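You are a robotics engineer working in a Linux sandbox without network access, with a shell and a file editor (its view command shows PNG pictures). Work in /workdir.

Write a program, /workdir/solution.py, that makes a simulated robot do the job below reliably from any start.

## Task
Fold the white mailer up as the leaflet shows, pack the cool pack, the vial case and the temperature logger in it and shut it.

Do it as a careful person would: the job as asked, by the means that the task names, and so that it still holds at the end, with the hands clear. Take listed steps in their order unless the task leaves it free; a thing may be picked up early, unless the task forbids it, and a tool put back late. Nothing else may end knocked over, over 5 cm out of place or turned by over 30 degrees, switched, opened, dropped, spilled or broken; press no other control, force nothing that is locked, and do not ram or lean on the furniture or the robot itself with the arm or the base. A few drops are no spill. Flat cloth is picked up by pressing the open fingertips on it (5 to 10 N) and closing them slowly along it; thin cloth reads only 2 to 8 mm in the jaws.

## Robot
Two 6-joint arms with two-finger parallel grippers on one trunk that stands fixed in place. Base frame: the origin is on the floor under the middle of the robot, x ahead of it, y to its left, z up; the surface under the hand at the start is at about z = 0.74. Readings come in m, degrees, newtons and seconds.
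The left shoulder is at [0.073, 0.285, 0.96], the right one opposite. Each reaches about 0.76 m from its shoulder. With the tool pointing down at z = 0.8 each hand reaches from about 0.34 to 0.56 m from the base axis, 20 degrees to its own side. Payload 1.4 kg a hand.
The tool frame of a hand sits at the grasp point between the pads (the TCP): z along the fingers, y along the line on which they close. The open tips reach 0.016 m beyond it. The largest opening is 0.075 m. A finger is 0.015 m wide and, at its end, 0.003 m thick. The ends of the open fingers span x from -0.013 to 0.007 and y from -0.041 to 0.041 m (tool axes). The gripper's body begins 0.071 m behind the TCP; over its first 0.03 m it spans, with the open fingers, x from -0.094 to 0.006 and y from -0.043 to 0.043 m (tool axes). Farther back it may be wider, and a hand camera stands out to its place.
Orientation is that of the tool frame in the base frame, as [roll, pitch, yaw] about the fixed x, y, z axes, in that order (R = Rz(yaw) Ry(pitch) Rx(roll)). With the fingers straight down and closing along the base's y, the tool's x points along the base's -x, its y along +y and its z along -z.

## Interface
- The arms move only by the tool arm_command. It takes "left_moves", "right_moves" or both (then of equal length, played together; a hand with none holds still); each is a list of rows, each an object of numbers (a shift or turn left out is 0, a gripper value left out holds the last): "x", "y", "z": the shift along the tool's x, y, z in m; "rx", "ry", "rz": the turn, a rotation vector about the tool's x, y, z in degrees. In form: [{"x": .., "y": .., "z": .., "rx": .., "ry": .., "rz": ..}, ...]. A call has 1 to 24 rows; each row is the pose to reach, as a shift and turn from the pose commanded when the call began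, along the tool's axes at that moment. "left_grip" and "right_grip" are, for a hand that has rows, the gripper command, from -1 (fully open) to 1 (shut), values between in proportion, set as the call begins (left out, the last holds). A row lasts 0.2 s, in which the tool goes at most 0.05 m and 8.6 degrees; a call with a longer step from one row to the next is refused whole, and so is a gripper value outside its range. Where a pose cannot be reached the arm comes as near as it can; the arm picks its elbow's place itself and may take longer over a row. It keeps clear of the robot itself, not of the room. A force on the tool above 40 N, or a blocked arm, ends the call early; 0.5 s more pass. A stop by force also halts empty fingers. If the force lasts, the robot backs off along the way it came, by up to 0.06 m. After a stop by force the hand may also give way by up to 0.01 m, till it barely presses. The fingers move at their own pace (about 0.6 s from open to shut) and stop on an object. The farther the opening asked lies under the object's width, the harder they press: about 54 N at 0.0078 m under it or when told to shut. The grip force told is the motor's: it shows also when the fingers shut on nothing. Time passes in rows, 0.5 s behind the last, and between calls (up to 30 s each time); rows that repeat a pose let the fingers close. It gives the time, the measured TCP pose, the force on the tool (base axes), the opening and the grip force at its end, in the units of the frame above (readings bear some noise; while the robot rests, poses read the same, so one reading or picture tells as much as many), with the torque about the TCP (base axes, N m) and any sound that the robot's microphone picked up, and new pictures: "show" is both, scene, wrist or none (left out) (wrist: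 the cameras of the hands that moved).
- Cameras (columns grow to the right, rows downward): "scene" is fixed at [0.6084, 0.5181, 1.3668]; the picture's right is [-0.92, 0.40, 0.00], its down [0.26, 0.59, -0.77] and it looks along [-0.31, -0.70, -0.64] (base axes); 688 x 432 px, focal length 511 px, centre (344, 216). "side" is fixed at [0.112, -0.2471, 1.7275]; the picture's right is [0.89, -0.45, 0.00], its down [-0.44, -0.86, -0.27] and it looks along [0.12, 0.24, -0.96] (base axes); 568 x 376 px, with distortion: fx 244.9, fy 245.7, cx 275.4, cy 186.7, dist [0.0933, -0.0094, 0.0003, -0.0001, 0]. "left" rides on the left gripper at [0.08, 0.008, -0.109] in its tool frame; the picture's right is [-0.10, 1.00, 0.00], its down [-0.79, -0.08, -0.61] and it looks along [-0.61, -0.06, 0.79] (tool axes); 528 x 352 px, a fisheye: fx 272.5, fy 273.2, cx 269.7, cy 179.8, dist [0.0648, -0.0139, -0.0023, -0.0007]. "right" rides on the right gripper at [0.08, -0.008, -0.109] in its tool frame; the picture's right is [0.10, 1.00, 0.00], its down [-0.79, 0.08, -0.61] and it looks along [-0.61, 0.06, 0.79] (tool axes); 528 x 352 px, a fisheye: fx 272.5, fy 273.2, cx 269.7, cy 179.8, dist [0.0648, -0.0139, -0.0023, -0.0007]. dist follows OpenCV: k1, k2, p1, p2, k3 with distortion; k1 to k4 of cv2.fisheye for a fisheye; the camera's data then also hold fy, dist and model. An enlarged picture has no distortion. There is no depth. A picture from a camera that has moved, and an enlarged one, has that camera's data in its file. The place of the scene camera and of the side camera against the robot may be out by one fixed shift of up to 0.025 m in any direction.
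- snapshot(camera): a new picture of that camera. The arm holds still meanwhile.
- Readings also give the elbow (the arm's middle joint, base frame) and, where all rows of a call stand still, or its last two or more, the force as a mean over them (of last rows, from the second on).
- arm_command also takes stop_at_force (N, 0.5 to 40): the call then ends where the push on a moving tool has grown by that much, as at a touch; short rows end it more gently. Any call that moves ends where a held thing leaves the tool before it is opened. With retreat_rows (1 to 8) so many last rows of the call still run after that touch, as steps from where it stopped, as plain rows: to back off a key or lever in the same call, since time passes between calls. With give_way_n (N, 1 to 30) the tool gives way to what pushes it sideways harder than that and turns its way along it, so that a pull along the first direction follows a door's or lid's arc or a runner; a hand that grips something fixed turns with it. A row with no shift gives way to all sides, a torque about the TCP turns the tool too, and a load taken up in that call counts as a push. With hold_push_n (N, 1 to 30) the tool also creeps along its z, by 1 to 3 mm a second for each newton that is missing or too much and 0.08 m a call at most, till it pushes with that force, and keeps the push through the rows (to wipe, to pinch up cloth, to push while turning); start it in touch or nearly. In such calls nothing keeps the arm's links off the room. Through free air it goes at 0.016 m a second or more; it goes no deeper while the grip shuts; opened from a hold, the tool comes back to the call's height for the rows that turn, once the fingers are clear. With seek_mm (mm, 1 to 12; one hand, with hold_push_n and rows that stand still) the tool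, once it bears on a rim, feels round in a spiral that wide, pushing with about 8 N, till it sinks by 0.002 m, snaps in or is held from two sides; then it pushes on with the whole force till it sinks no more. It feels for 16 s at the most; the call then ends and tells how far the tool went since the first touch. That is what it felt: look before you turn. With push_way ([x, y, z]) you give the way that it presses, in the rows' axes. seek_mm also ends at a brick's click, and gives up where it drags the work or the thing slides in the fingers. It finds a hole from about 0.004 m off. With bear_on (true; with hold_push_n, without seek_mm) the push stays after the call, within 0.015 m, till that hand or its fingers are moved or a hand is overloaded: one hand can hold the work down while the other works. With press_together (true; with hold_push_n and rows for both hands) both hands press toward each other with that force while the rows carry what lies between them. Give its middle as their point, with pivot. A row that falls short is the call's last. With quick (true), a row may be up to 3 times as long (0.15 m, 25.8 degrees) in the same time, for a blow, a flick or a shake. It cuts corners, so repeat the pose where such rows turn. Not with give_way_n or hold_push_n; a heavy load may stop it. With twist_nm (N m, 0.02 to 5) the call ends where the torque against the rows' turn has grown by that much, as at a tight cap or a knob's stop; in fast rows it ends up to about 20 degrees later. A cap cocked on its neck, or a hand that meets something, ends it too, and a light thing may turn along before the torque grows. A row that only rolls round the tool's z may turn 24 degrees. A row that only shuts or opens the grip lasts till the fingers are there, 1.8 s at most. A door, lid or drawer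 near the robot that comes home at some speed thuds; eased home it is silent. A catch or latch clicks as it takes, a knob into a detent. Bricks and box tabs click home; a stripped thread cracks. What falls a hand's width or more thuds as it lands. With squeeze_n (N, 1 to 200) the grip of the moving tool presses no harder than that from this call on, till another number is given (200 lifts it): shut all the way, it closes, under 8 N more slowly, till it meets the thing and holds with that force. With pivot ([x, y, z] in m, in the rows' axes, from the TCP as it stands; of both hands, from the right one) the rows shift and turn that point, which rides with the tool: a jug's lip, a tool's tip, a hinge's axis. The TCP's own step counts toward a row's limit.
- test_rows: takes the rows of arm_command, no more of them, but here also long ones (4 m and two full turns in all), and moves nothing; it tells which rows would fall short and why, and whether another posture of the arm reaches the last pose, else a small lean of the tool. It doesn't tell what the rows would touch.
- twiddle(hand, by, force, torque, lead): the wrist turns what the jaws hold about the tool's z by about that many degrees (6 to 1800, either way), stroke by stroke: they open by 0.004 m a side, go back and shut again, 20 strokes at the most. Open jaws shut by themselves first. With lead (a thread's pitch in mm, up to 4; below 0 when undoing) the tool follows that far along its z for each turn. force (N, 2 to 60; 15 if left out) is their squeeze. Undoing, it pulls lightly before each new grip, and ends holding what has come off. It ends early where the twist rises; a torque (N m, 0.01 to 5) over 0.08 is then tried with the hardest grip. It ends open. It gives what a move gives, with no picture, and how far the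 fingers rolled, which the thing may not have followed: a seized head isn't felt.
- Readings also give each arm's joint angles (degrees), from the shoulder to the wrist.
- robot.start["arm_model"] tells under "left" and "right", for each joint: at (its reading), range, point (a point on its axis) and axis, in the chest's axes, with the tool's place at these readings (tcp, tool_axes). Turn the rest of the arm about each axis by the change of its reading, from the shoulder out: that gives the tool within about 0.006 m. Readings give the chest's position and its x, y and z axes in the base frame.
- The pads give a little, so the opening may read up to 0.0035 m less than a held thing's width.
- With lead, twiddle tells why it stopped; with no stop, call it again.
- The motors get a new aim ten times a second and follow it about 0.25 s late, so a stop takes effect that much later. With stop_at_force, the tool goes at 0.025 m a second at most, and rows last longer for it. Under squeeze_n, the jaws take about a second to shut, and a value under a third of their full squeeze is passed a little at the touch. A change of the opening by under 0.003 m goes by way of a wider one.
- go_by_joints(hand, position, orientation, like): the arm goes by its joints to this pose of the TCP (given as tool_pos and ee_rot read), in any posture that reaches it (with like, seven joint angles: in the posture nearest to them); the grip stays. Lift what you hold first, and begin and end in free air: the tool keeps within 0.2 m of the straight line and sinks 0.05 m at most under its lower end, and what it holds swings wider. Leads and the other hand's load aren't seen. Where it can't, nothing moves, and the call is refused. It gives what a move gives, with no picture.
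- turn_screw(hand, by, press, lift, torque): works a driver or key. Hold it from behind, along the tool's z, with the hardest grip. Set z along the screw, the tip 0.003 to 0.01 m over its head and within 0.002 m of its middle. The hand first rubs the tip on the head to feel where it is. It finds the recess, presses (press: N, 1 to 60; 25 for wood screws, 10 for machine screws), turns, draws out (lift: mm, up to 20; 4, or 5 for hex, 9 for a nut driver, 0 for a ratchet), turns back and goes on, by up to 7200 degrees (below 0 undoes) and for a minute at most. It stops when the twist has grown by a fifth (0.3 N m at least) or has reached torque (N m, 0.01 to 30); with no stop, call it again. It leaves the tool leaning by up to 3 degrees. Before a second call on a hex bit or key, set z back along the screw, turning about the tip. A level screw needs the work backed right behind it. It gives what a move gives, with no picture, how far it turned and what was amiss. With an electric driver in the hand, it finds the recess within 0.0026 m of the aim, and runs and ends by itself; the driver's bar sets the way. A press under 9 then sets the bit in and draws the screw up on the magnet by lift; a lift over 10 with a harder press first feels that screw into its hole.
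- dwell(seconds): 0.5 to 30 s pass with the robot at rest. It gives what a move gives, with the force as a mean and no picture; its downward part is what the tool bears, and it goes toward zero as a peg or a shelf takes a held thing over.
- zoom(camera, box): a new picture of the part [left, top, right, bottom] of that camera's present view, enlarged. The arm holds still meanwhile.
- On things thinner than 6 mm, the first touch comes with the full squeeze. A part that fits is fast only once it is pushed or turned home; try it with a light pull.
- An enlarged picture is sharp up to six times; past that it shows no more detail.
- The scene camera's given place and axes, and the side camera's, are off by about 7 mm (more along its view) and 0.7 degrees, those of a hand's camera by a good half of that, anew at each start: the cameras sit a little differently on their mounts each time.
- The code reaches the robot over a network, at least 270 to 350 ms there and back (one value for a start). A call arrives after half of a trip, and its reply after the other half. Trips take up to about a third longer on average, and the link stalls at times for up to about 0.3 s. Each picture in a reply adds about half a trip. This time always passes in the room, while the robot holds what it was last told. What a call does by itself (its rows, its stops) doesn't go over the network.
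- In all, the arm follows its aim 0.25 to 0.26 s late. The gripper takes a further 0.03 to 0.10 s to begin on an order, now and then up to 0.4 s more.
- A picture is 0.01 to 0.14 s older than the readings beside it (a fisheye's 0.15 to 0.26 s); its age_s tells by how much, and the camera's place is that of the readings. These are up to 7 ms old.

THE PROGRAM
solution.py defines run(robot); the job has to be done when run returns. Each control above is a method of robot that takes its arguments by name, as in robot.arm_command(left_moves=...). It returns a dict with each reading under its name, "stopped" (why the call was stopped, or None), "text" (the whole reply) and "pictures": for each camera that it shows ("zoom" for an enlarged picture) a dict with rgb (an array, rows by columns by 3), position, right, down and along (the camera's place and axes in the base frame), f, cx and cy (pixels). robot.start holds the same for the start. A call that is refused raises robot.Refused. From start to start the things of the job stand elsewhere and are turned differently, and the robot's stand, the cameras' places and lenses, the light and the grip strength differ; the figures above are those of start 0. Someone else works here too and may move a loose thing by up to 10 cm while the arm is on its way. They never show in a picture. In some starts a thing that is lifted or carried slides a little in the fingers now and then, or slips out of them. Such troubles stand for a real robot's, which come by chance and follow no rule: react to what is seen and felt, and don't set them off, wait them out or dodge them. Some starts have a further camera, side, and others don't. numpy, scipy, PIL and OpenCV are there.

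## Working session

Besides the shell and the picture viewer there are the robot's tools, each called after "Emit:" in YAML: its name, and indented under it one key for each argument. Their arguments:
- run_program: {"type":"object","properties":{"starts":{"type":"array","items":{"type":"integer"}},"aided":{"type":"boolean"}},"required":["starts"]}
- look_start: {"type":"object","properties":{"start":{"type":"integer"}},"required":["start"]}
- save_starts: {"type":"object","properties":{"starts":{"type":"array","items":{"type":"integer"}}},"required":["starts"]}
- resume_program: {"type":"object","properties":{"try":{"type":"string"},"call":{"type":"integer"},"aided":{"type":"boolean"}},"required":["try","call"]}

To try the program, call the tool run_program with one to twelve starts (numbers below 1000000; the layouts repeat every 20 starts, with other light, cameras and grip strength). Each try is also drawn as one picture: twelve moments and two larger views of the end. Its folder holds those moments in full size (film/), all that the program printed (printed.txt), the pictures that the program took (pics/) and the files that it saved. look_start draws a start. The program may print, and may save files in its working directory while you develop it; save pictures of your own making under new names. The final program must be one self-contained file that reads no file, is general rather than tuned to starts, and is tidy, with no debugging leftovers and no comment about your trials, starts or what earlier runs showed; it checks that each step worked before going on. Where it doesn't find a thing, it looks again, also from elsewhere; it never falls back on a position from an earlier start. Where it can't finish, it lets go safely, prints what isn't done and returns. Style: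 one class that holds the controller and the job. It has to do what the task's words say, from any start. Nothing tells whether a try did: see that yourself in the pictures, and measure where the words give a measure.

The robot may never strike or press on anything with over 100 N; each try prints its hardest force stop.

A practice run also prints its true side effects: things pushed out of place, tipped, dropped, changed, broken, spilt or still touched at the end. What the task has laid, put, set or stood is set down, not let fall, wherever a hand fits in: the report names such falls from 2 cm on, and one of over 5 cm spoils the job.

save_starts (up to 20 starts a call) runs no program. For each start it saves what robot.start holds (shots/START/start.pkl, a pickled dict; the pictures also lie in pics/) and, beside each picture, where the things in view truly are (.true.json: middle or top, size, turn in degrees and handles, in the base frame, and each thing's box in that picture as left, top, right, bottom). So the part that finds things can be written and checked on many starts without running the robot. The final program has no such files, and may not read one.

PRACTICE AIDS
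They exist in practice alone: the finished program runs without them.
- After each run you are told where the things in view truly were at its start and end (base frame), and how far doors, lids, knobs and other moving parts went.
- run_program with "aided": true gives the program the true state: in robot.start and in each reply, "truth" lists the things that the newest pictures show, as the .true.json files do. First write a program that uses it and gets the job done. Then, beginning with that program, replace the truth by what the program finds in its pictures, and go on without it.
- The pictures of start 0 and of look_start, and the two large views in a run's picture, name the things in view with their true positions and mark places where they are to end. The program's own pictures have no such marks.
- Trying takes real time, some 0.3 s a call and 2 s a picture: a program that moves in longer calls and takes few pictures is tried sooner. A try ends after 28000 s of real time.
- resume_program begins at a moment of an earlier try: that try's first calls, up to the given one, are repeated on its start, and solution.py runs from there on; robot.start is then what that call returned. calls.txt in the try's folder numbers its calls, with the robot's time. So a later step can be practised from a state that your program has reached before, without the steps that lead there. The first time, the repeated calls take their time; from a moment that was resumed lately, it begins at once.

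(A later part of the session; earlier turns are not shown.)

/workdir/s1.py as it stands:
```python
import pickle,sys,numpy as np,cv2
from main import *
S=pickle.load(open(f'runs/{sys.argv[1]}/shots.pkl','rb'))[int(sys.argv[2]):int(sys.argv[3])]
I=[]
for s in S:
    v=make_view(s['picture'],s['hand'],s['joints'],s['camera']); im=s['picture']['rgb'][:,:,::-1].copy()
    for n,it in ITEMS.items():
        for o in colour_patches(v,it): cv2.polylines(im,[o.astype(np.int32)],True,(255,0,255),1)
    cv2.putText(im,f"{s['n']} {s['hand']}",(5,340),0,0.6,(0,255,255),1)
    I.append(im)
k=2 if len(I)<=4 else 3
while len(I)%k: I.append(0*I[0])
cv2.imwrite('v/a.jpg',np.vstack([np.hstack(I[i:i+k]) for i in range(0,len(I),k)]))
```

```bash
cd /workdir; grep -E ' pry:| bear' runs/052_start15/log.txt | grep -v 'F\[' | head -0; grep -E ' pry:' runs/052_start15/log.txt | grep 'F\[' | cut -c1-150; echo; grep -E ' pry:' runs/052_start9/log.txt | grep 'F\[' | cut -c1-150
```

```text
66 pry:1176 r [167.3  74.5   2.1] e[-2.7 -1.2 -2.8] F[  0.  -0. -22.] w72 |  
67 pry:1178 r [166.4  43.7  -4. ] e[ -3.6 -10.6  -7. ] F[  0.  -0. -22.] w40 | Rw=4 dp[-0.3 -2.9 -0.6]
68 pry:1181 r [165.6  66.2   7.4] e[-4.4  5.9  2. ] F[ 0. -0. -3.] w75 |  dp[-0.3 -3.9 -0.6]
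78 pry:1176 r [167.4  75.7   2. ] e[-2.6  0.  -2.9] F[  0.  -0. -22.] w69 |  
79 pry:1178 r [167.1  56.3   0.8] e[-2.9 -1.3 -2.3] F[  0.  -0. -22.] w62 | Rw=35 
80 pry:1181 r [167.1  69.2   7. ] e[-2.9  5.9  1.6] F[ 0. -0. -3.] w75 | Rw=13 
113 pry:1176 r [-54.6  30.    2.5] e[-1. -0.  0.] F[  0.  -0. -22.] w68 |  
114 pry:1178 r [-34.7  29.8  -0.9] e[ 2.6 -0.2 -1.6] F[  0.  -0. -22.] w48 | F=6 dp[-3.1  0.7 -0.4]
115 pry:1181 r [-51.3  29.9   5.9] e[-8.4 -0.1  2.9] F[ 0. -0. -3.] w75 |  dp[-4.5  1.1 -0.5]
130 pry:1176 l [-26.7 158.9   2.2] e[-1.7 -0.8 -0.3] F[  0.   0. -22.] w71 |  dp[0.1 1.8 0.1]
131 pry:1178 l [-26.8 132.3  -7.3] e[-1.8 -8.  -6.4] F[  0.   0. -22.] w36 | Lt=1 Li=-1 dp[ 0.4  2.3 -0.4]
132 pry:1181 l [-23.5 152.4   6.1] e[1.5 7.  3.1] F[ 0.  0. -3.] w74 |  dp[ 0.5  2.8 -0.2]
142 pry:1176 l [-27.7 159.3   1.9] e[-2.7 -0.4 -0.5] F[  0.   0. -22.] w70 |  dp[ 0.   1.5 -0.4]
143 pry:1178 l [-26.9 138.5  -3.1] e[-1.9 -3.4 -2.2] F[  0.   0. -22.] w48 | Li=5 
144 pry:1181 l [-24.1 153.2   6.1] e[0.9 6.4 3.1] F[ 0.  0. -3.] w74 | Lt=2 
154 pry:1176 l [-27.2 158.7   2.1] e[-2.2 -0.9 -0.3] F[  0.   0. -22.] w69 |  dp[ 0.8  1.5 -0. ]
155 pry:1178 l [-26.3 146.2  -0.3] e[-1.3  4.   0.5] F[  0.   0. -22.] w56 | Li=44 Lt=5 dp[ 1.9 -2.2  0.2]
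156 pry:1181 l [-23.5 154.4   6.2] e[1.5 7.3 3.2] F[ 0.  0. -3.] w74 | Li=17 dp[ 1.9 -2.2  0.2]
166 pry:1176 r [-28.  158.6   2. ] e[-3.  -1.  -0.5] F[  0.  -0. -22.] w72 |  
167 pry:1178 r [-29.3 144.7  -0.7] e[-4.3  5.1  0.3] F[  0.  -0. -22.] w59 | Ri=33 Rt=11 dp[ 1.6  2.4 -0.1]
168 pry:1181 r [-26.3 154.5   5.5] e[-1.3  9.8  2.5] F[ 0. -0. -3.] w75 | Ri=12 Rt=3 dp[ 1.6  2.7 -0.1]

49 pry:1176 r [167.8  75.4   3.3] e[-2.2 -0.2 -1.7] F[  0.  -0. -22.] w72 |  
50 pry:1178 r [166.8  53.9   2.2] e[-3.2 -1.1 -0.8] F[  0.  -0. -22.] w66 | Rw=32 
51 pry:1181 r [168.8  67.2   7.7] e[-1.2  6.2  2.3] F[ 0. -0. -3.] w75 | Rw=11 
90 pry:1176 r [-54.4  30.3   3.4] e[-0.7  0.3  0.9] F[  0.  -0. -22.] w70 |  
91 pry:1178 r [-36.5  32.8   2.7] e[-1.9  2.8  2.1] F[  0.  -0. -22.] w68 | F=28 
92 pry:1181 r [-44.4  28.9   6.1] e[-4.  -1.1  3.1] F[ 0. -0. -3.] w75 | F=8 
102 pry:1176 l [-27.1 159.6   3.3] e[-2.1 -0.   0.8] F[  0.   0. -22.] w71 |  dp[1.2 1.6 0.2]
103 pry:1178 l [-30.4 143.2   2. ] e[-5.4  2.6  3. ] F[  0.   0. -22.] w64 | Li=39 Lt=10 dp[1.2 1.6 0.2]
104 pry:1181 l [-26.1 152.4   5.5] e[-1.1  6.8  2.5] F[ 0.  0. -3.] w75 | Li=15 Lt=2 dp[1.2 1.6 0.2]
114 pry:1176 r [-27.2 159.9   2.5] e[-2.2  0.3  0.1] F[  0.  -0. -22.] w71 |  dp[ 0.8 -2.2 -0.1]
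115 pry:1178 r [-28.5 146.2  -0.6] e[-3.5  6.2  0.3] F[  0.  -0. -22.] w57 | Ri=41 Rt=3 dp[ 1.8  1.8 -0.4]
116 pry:1181 r [-25.2 155.5   5.9] e[-0.2 10.4  2.9] F[ 0. -0. -3.] w74 | Ri=16 Rt=2 dp[ 1.8  1.8 -0.4]
```

```bash
cd /workdir; python3 s1.py 052_start0 0 6 2>&1 | tail -3
```

```text
(no output)
```

View /workdir/v/a.jpg

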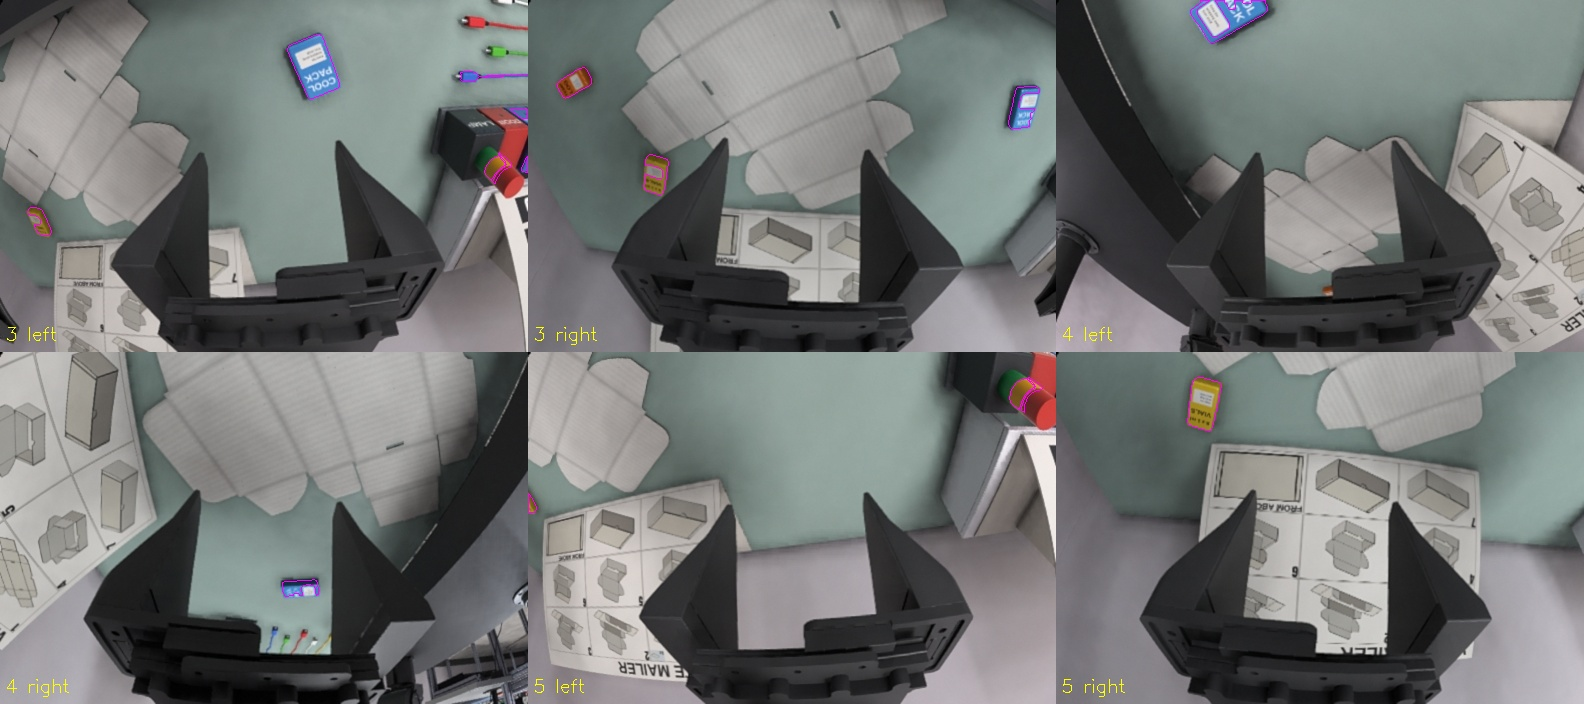

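```bash
cd /workdir; ls runs/046_start9 runs/049_start9; cut -c1-200 runs/046_start9/log.txt | head -50; grep -n "def wing" -A32 exp3.py | cut -c1-200
```

```text
runs/046_start9:
calls.txt
data.pkl
film
film.png
log.txt
pics
printed.txt
sheet0.jpg
solution.py
state.pkl

runs/049_start9:
calls.txt
data.pkl
film
film.png
log.txt
pics
printed.txt
sheet0.jpg
solution.py
state.pkl
249 wallhold | r [-11.  -82.7  41.3] e[-0.7  2.6  0.3] f[ 0.6  0.8 13.3] | B=83.7 F=84.4 Lfe=89.4 Li=92.1 Lt=87.2 Rbe=89.4 Rfe=89.4 Ro=89.7 Rt=83.0 Rw=12.8 pos=[0, 1, 1, -1, 0]
251 behind | l [ 82.9 122.5 105.9] e[-0.3  1.3 -2.4] f[1.7 0.8 0.2] | B=83.7 F=84.4 Lo=89.5 Lt=87.2 Lw=-6.3 Rbe=89.5 Rfe=89.5 Ro=89.8 Rt=83.0 Rw=12.8 pos=[0, 1, 1, -1, 0]
   width 50.2
252 to 22 F 2.8 -> a 29.1 r 38.8 [ 3.3  1.8 -0.3] Lw=23.4 B=91.3 lid=None pos=[-1, 2, 2, 0, 1]
253 to 51 F 2.2 -> a 48.3 r 39.9 [ 2.4  2.9 -0.9] Lw=44.8 B=91.3 lid=None pos=[-1, 2, 3, 0, 1]
254 to 70 F 2.5 -> a 70.0 r 40.1 [ 2.5  2.5 -0.8] Lw=69.5 B=None lid=None pos=[-2, 2, 3, 0, 1]
255 to 92 F 2.5 -> a 92.3 r 39.2 [ 4.3  2.1 -1.5] Lw=95.5 B=None lid=0.8 pos=[-2, 2, 3, 0, 1]
256 to 114 F 2.4 -> a 114.0 r 37.9 [-0.7  2.3  0.2] Lw=121.1 B=None lid=-2.1 pos=[-2, 2, 3, 0, 1]
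257 pinch | l [ 43.7  49.  108.6] e[0.7 4.7 0. ] f[-0.6  1.8  0.2] | F=84.4 Li=92.5 Lo=89.5 Lt=86.8 Lw=169.0 Rbe=89.8 Rfe=89.8 Ro=90.3 Rt=83.6 Rw=11.8 lid=-1.1 pos=[-1, 1, 3, 0, 1]
   width 15.2
259 out | l [  1.  183.7 109.4] e[-2.   1.5 -0. ] f[-2.6 -1.3  1.2] | B=88.7 F=84.4 Lo=89.5 Lt=86.8 Lw=89.9 Rbe=89.5 Rfe=89.4 Ro=89.7 Rt=83.3 Rw=11.8 lid=-1.4 pos=[-1, 1, 1, 0, 0]
   width 59.5
calls 265
269 wallhold | l [-8.8 85.1 40.8] e[ 1.1 -0.3 -0.2] f[ 0.6 -0.5 13.1] | B=88.7 F=84.4 Lfe=89.4 Li=93.6 Lo=89.7 Lt=86.9 Lw=86.5 Rfe=89.4 Rt=82.4 lid=-1.3 pos=[0, -1, 1, 0, 0]
271 behind | r [  85.4 -121.6  107.4] e[ 1.9 -0.6 -0.6] f[ 0.9 -1.1  1. ] | B=88.7 F=84.4 Lfe=89.4 Li=93.5 Lo=89.7 Lt=87.0 Lw=86.5 Rbe=89.4 Rt=82.4 Rw=11.8 lid=-1.3 pos=[0, -1, 2, 0, 0]
   width 49.8
272 to 22 F 2.8 -> a 30.6 r 39.5 [ 2.3 -1.2  0. ] Rw=32.0 B=88.7 lid=None pos=[-1, -1, 2, -1, 0]
273 to 53 F 2.1 -> a 52.9 r 37.7 [ 1.9 -2.  -0.8] Rw=54.3 B=88.7 lid=None pos=[-1, -1, 3, -1, 1]
274 to 75 F 2.1 -> a 75.6 r 38.0 [ 1.7 -1.8 -1. ] Rw=76.3 B=None lid=None pos=[-2, -1, 3, -1, 1]
275 to 98 F 1.9 -> a 97.3 r 38.6 [-1.6 -3.2 -0.1] Rw=98.6 B=None lid=0.7 pos=[-2, -1, 3, -1, 1]
276 to 119 F 2.0 -> a 120.3 r 39.2 [-1.  -1.5  1.2] Rw=123.5 B=None lid=-1.2 pos=[-1, -1, 3, -1, 1]
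277 pinch | r [ 44.5 -48.7 109.2] e[ 0.4 -4.5  0.5] f[-1.8 -1.7  0.1] | F=84.4 Lfe=89.7 Li=92.7 Lo=90.2 Lt=87.8 Lw=87.7 Rbe=89.4 Ro=89.5 Rt=82.3 Rw=168.6 pos=[-1, 0, 3, -1, 1]
   width 14.6
279 out | r [   2.3 -180.   107.7] e[-0.8  2.4 -1.4] f[-1.7  1.5  0. ] | B=87.0 F=84.4 Lfe=89.4 Li=92.8 Lo=89.6 Lt=87.6 Lw=87.0 Rbe=89.4 Rt=82.3 Rw=90.3 lid=-0.6 pos=[0, 0, 2, -1, 0]
   width 59.5
calls 281
283 straddle | r [ 65.1 -35.6 187.5] e[0.9 0.3 3.7] f[ 0.1 -0.1  0.7] | B=87.0 F=84.4 Lfe=89.4 Li=92.8 Lo=89.6 Lt=87.6 Lw=86.9 Rt=82.3 Rw=90.3 lid=-0.6 pos=[0, 0, 2, -1, 0]
   width 59.5
284 clamp | r [ 64.6 -35.5 184.3] e[0.3 0.4 0.6] f[0.6 0.2 1. ] | B=86.7 F=84.4 Lfe=89.4 Li=92.8 Lo=89.7 Lt=87.6 Lw=86.9 Rt=82.2 Rw=90.3 lid=-2.4 pos=[0, 0, 1, -1, 0] tuck=1.9
   width 2.2
285 45 | r [ 44.4 -36.1 177.4] e[-2.3  0.2 -0.3] f[ 0.1 -1.3  2.1] | B=85.2 F=84.4 Lfe=89.4 Li=92.8 Lo=89.7 Lt=87.6 Lw=86.8 Rt=82.2 Rw=90.3 lid=1.1 pos=[0, 0, 1, -1, 0] tuck=43.3
   width 2.2
NEAR 286 r ('Rw', -1, (5, 19, -41))
286 top | r [ 74.3 -34.2 158. ] e[-1.4  1.8  2.3] f[-1.9 -2.5  3.5] | B=82.8 F=84.4 Lfe=89.4 Li=92.8 Lo=89.7 Lt=87.6 Lw=86.7 Rt=82.1 Rw=90.3 lid=-15.8 pos=[1, 1, 2, 0, 0] tuck=99.1
   width 2.2
289 out | r [ 14.5 -83.3 209. ] e[1.5 2.  0.6] f[ 1.9  2.6 -0.6] | B=83.0 F=84.4 Lfe=89.4 Li=92.8 Lo=89.5 Lt=87.7 Lw=86.7 Rt=82.1 Rw=90.3 lid=-0.7 pos=[1, 1, 2, 0, 0] tuck=50.8
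   width 40.1
NEAR 291 l ('Lw', 2, (-51, -15, -32))
296 SEE lid Lfe=89.4 Li=92.7 Lo=89.5 Lt=86.6 Lw=86.7 Rbe=89.4 Rfe=89.4 Ro=89.5 Rt=82.1 Rw=90.3 pos=[0, 0, 1, 0, 0] tuck=50.8
297 PIC end F=84.4 Lfe=89.4 Li=92.7 Lo=89.5 Lt=86.6 Lw=86.7 Rfe=89.4 Ro=89.5 Rt=82.1 Rw=90.3 pos=[0, 0, 1, 0, 0] tuck=50.8
calls 297
12:def wing(d,h,b=86,out=68,s=48,end=24,fw=10):
13-    L,D=lidframe(b); N=np.array([-D[2],0,D[0]]); z=-V*cs(out)[1]-D*cs(out)[0]-N*cs(fw)[1]
14-    def W(n,v,wd,f=(0,0)): return d.W(h,L+s*D+n*N+(82.3+v)*V,z,-D,f[0]*N+f[1]*V,finger=N,w=wd)
15-    sh=lambda n: (d.show(n,[h]),d.log('   width',round(d.r[h+'_gripper_width']*1000,1)))
16-    d.mv(h,d.W(h,(20,200,170),(0.2,-1,-0.8),(0,1,-1)),W(-25,100,50),w=50); d.mv(h,W(-25,36,50)); sh('behind')
17-    for A in ((10,35),(60,85),(105,120)):
18-        d.mv(h,*[W(38*cs(a)[1]-2*cs(a)[0],38*cs(a)[0]+2*cs(a)[1],50,(2.2*cs(a)[0],-2.2*cs(a)[1])) for a in A],step=0.02,hold=1); sh('a%d'%A[-1])
19-    d.mv(h,W(31,-28,42,(0,-2)),W(15,-38,end),w=end,step=0.008,hold=3); sh('pinch')
20-    d.pic('pinch',(30,SG[h]*50,100),130)
21-    d.mv(h,W(15,-38,end),w=55,hold=2); d.mv(h,W(45,10,50),W(45,100,50)); sh('out')
22-    d.mv(h,d.W(h,(20,200,170),(0.2,-1,-0.8),(0,1,-1))); d.home(h)
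23-def tuck(d,h,b=86,be=45,top=80,back=22):
24-    def W(a,v=36,r=24,bk=0):
25-        L,_=lidframe(b); D=np.array([cs(b-bk)[0],0,cs(b-bk)[1]]); K=L+99.6*D
26-        Dt=np.array([cs(b+a)[0],0,cs(b+a)[1]]); return d.W(h,K+r*Dt+v*V,-V*cs(be)[0]-Dt*cs(be)[1],V)
27-    sh=lambda n: (d.show(n,[h]),d.log('   width',round(d.r[h+'_gripper_width']*1000,1)))
28-    O=lambda a,k,**kw: W(a,36+k*cs(be)[0],24+k*cs(be)[1],**kw)
29-    d.mv(h,d.W(h,(0,220,220),(0.3,-1,-1),(0,1,0)),O(0,60),w=60); d.mv(h,W(0),hold=1); sh('straddle')
30-    d.mv(h,W(0),w=0,hold=4,squeeze_n=40); sh('clamp')
31-    d.mv(h,*[W(a) for a in (15,30,45)],hold=1); sh('45')
32-    d.mv(h,*[W(a,bk=back*(a-45)/(top-45)) for a in (60,75,top)],hold=1); sh('top')
33-    pass
34-    d.mv(h,*[W(a,bk=back*(a-45)/(top-45)) for a in (75,60,52)]); d.mv(h,W(52,bk=3),w=40,hold=2,squeeze_n=200); d.mv(h,O(52,70,bk=3)); sh('out'); d.home(h)
35:def wing(d,h,out=68,s=48,end=15,fw=10,r=39):
36-    m=np.array([1,SG[h],1]); L,D=lidframe(89); N=np.array([-D[2],0,D[0]]); z=-V*cs(out)[1]-D*cs(out)[0]-N*cs(fw)[1]; o=L+s*D+82.3*V
37-    def W(n,v,wd,f=(0,0)): return d.W(h,o+n*N+v*V,z,-D,f[0]*N+f[1]*V,finger=N,w=wd)
38-    sh=lambda n: (d.show(n,[h]),d.log('   width',round(d.r[h+'_gripper_width']*1000,1)))
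39-    lean=lambda a: I(a,[70,115],[6,0])
40-    d.mv(h,d.W(h,(20,200,170),(0.2,-1,-0.8),(0,1,-1)),W(-30,100,50),w=50); d.mv(h,W(-30,r,50)); sh('behind')
41-    a,f=0,2.8
42-    for it in range(12):
43-        b=min(a+22,120); c,n=cs(b); k=I(b,[0,90],[4.5,1.5])
44-        d.mv(h,W(lean(b)+r*n-k*c,r*c+k*n,50,(f*c,-f*n)),step=0.012,hold=1)
45-        p=d.where(h)*m-o; pn,pv=p@N-lean(b),p@V; rr=np.hypot(pn,pv); a=np.degrees(np.arctan2(pn,pv)+k/rr)
46-        d.angles(); d.log(d.n,f'to {b:.0f} F {f:.1f} -> a {a:.1f} r {rr:.1f}',np.array(d.r[h+'_wrist_force']),*[f'{k}={d.ang.get(k)}' for k in (h[0].upper()+'w','B','lid','pos')])
47-        if a>112: break
48-        f=float(np.clip(f+0.8*np.radians(b-a)*rr/max(d.soft(h,(N*cs(a)[0]-V*cs(a)[1])*m),1.2),1,5))
49-    d.mv(h,W(30,-28,42,(0,-2)),W(10,-38,end),w=end,step=0.008,hold=3); sh('pinch')
50-    d.mv(h,W(10,-38,end),w=60,hold=2); d.mv(h,W(50,-5,60),W(50,100,60)); sh('out')
51-    d.mv(h,d.W(h,(20,200,170),(0.2,-1,-0.8),(0,1,-1))); d.home(h)
52-def chain2(th,ta,b=34,B=89):
53-    Hh=np.array([51.5,1.5])+59*np.array(cs(B)); K=Hh+99.6*np.array(cs(th)); P=K+b*np.array(cs(th+ta))+1.5*np.array(cs(th+ta-90))
54-    A=np.array([[-(P-K)[1],(P-K)[0]],[-(P-Hh)[1],(P-Hh)[0]]])
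55-    return P,np.linalg.solve(A,[np.clip(3.3*(ta-51),0,160),np.clip(12*(th-88),0,170)]),Hh
56-def CW(d,h,P,t,wd,f=(0,0),rear=False,out=18,v=8):
57-    z=np.array([cs(t)[1]*cs(out)[0],-cs(out)[1],-cs(t)[0]*cs(out)[0]]); k=6*cs(out)[1]
58-    return d.W(h,(P[0]-k*cs(t)[1],v,P[1]+k*cs(t)[0]),z,(0,1,0),(f[0],0,f[1]),finger=(1 if rear else -1,0,0),w=wd)
59-def tophold(d,g,f=15):
60-    z=tilt(0,50); W=lambda w,ff=0: d.W(g,(-8,85.5,w),z,(0,1,0),(0,0,-ff))
61-    d.mv(g,d.W(g,(-8,130,110),z,(0,1,0)),w=50); d.to(g,W(73)[0]); d.mv(g,W(68),W(68,f),hold=1); d.show('tophold',[g])
62-def shut(d,h):
63-    def sh(n):
64-        d.angles(); d.log(d.n,n,d.where(h),np.array(d.r[h+'_wrist_force']),'w',round(d.r[h+'_gripper_width']*1000,1),*[f'{k}={d.ang.get(k)}' for k in ('F','B','lid','tuck','Lw','Rw','pos')])
65-    P,_,_=chain2(83,51,B=83); d.mv(h,CW(d,h,(-20,215),10,55,v=120),CW(d,h,P+[4,20],16,55,v=20),w=55); sh('above')
66-    c=np.zeros(2)
67-    for th,ta,t,wd,B in ((86,58,12,55,85),(95,70,7,55,89),(108,80,5,55,90),(120,90,5,52,90),(128,101,9,48,90),(136,110,14,45,90),(148,110,25,45,90),(160,110,36,45,90)):
```

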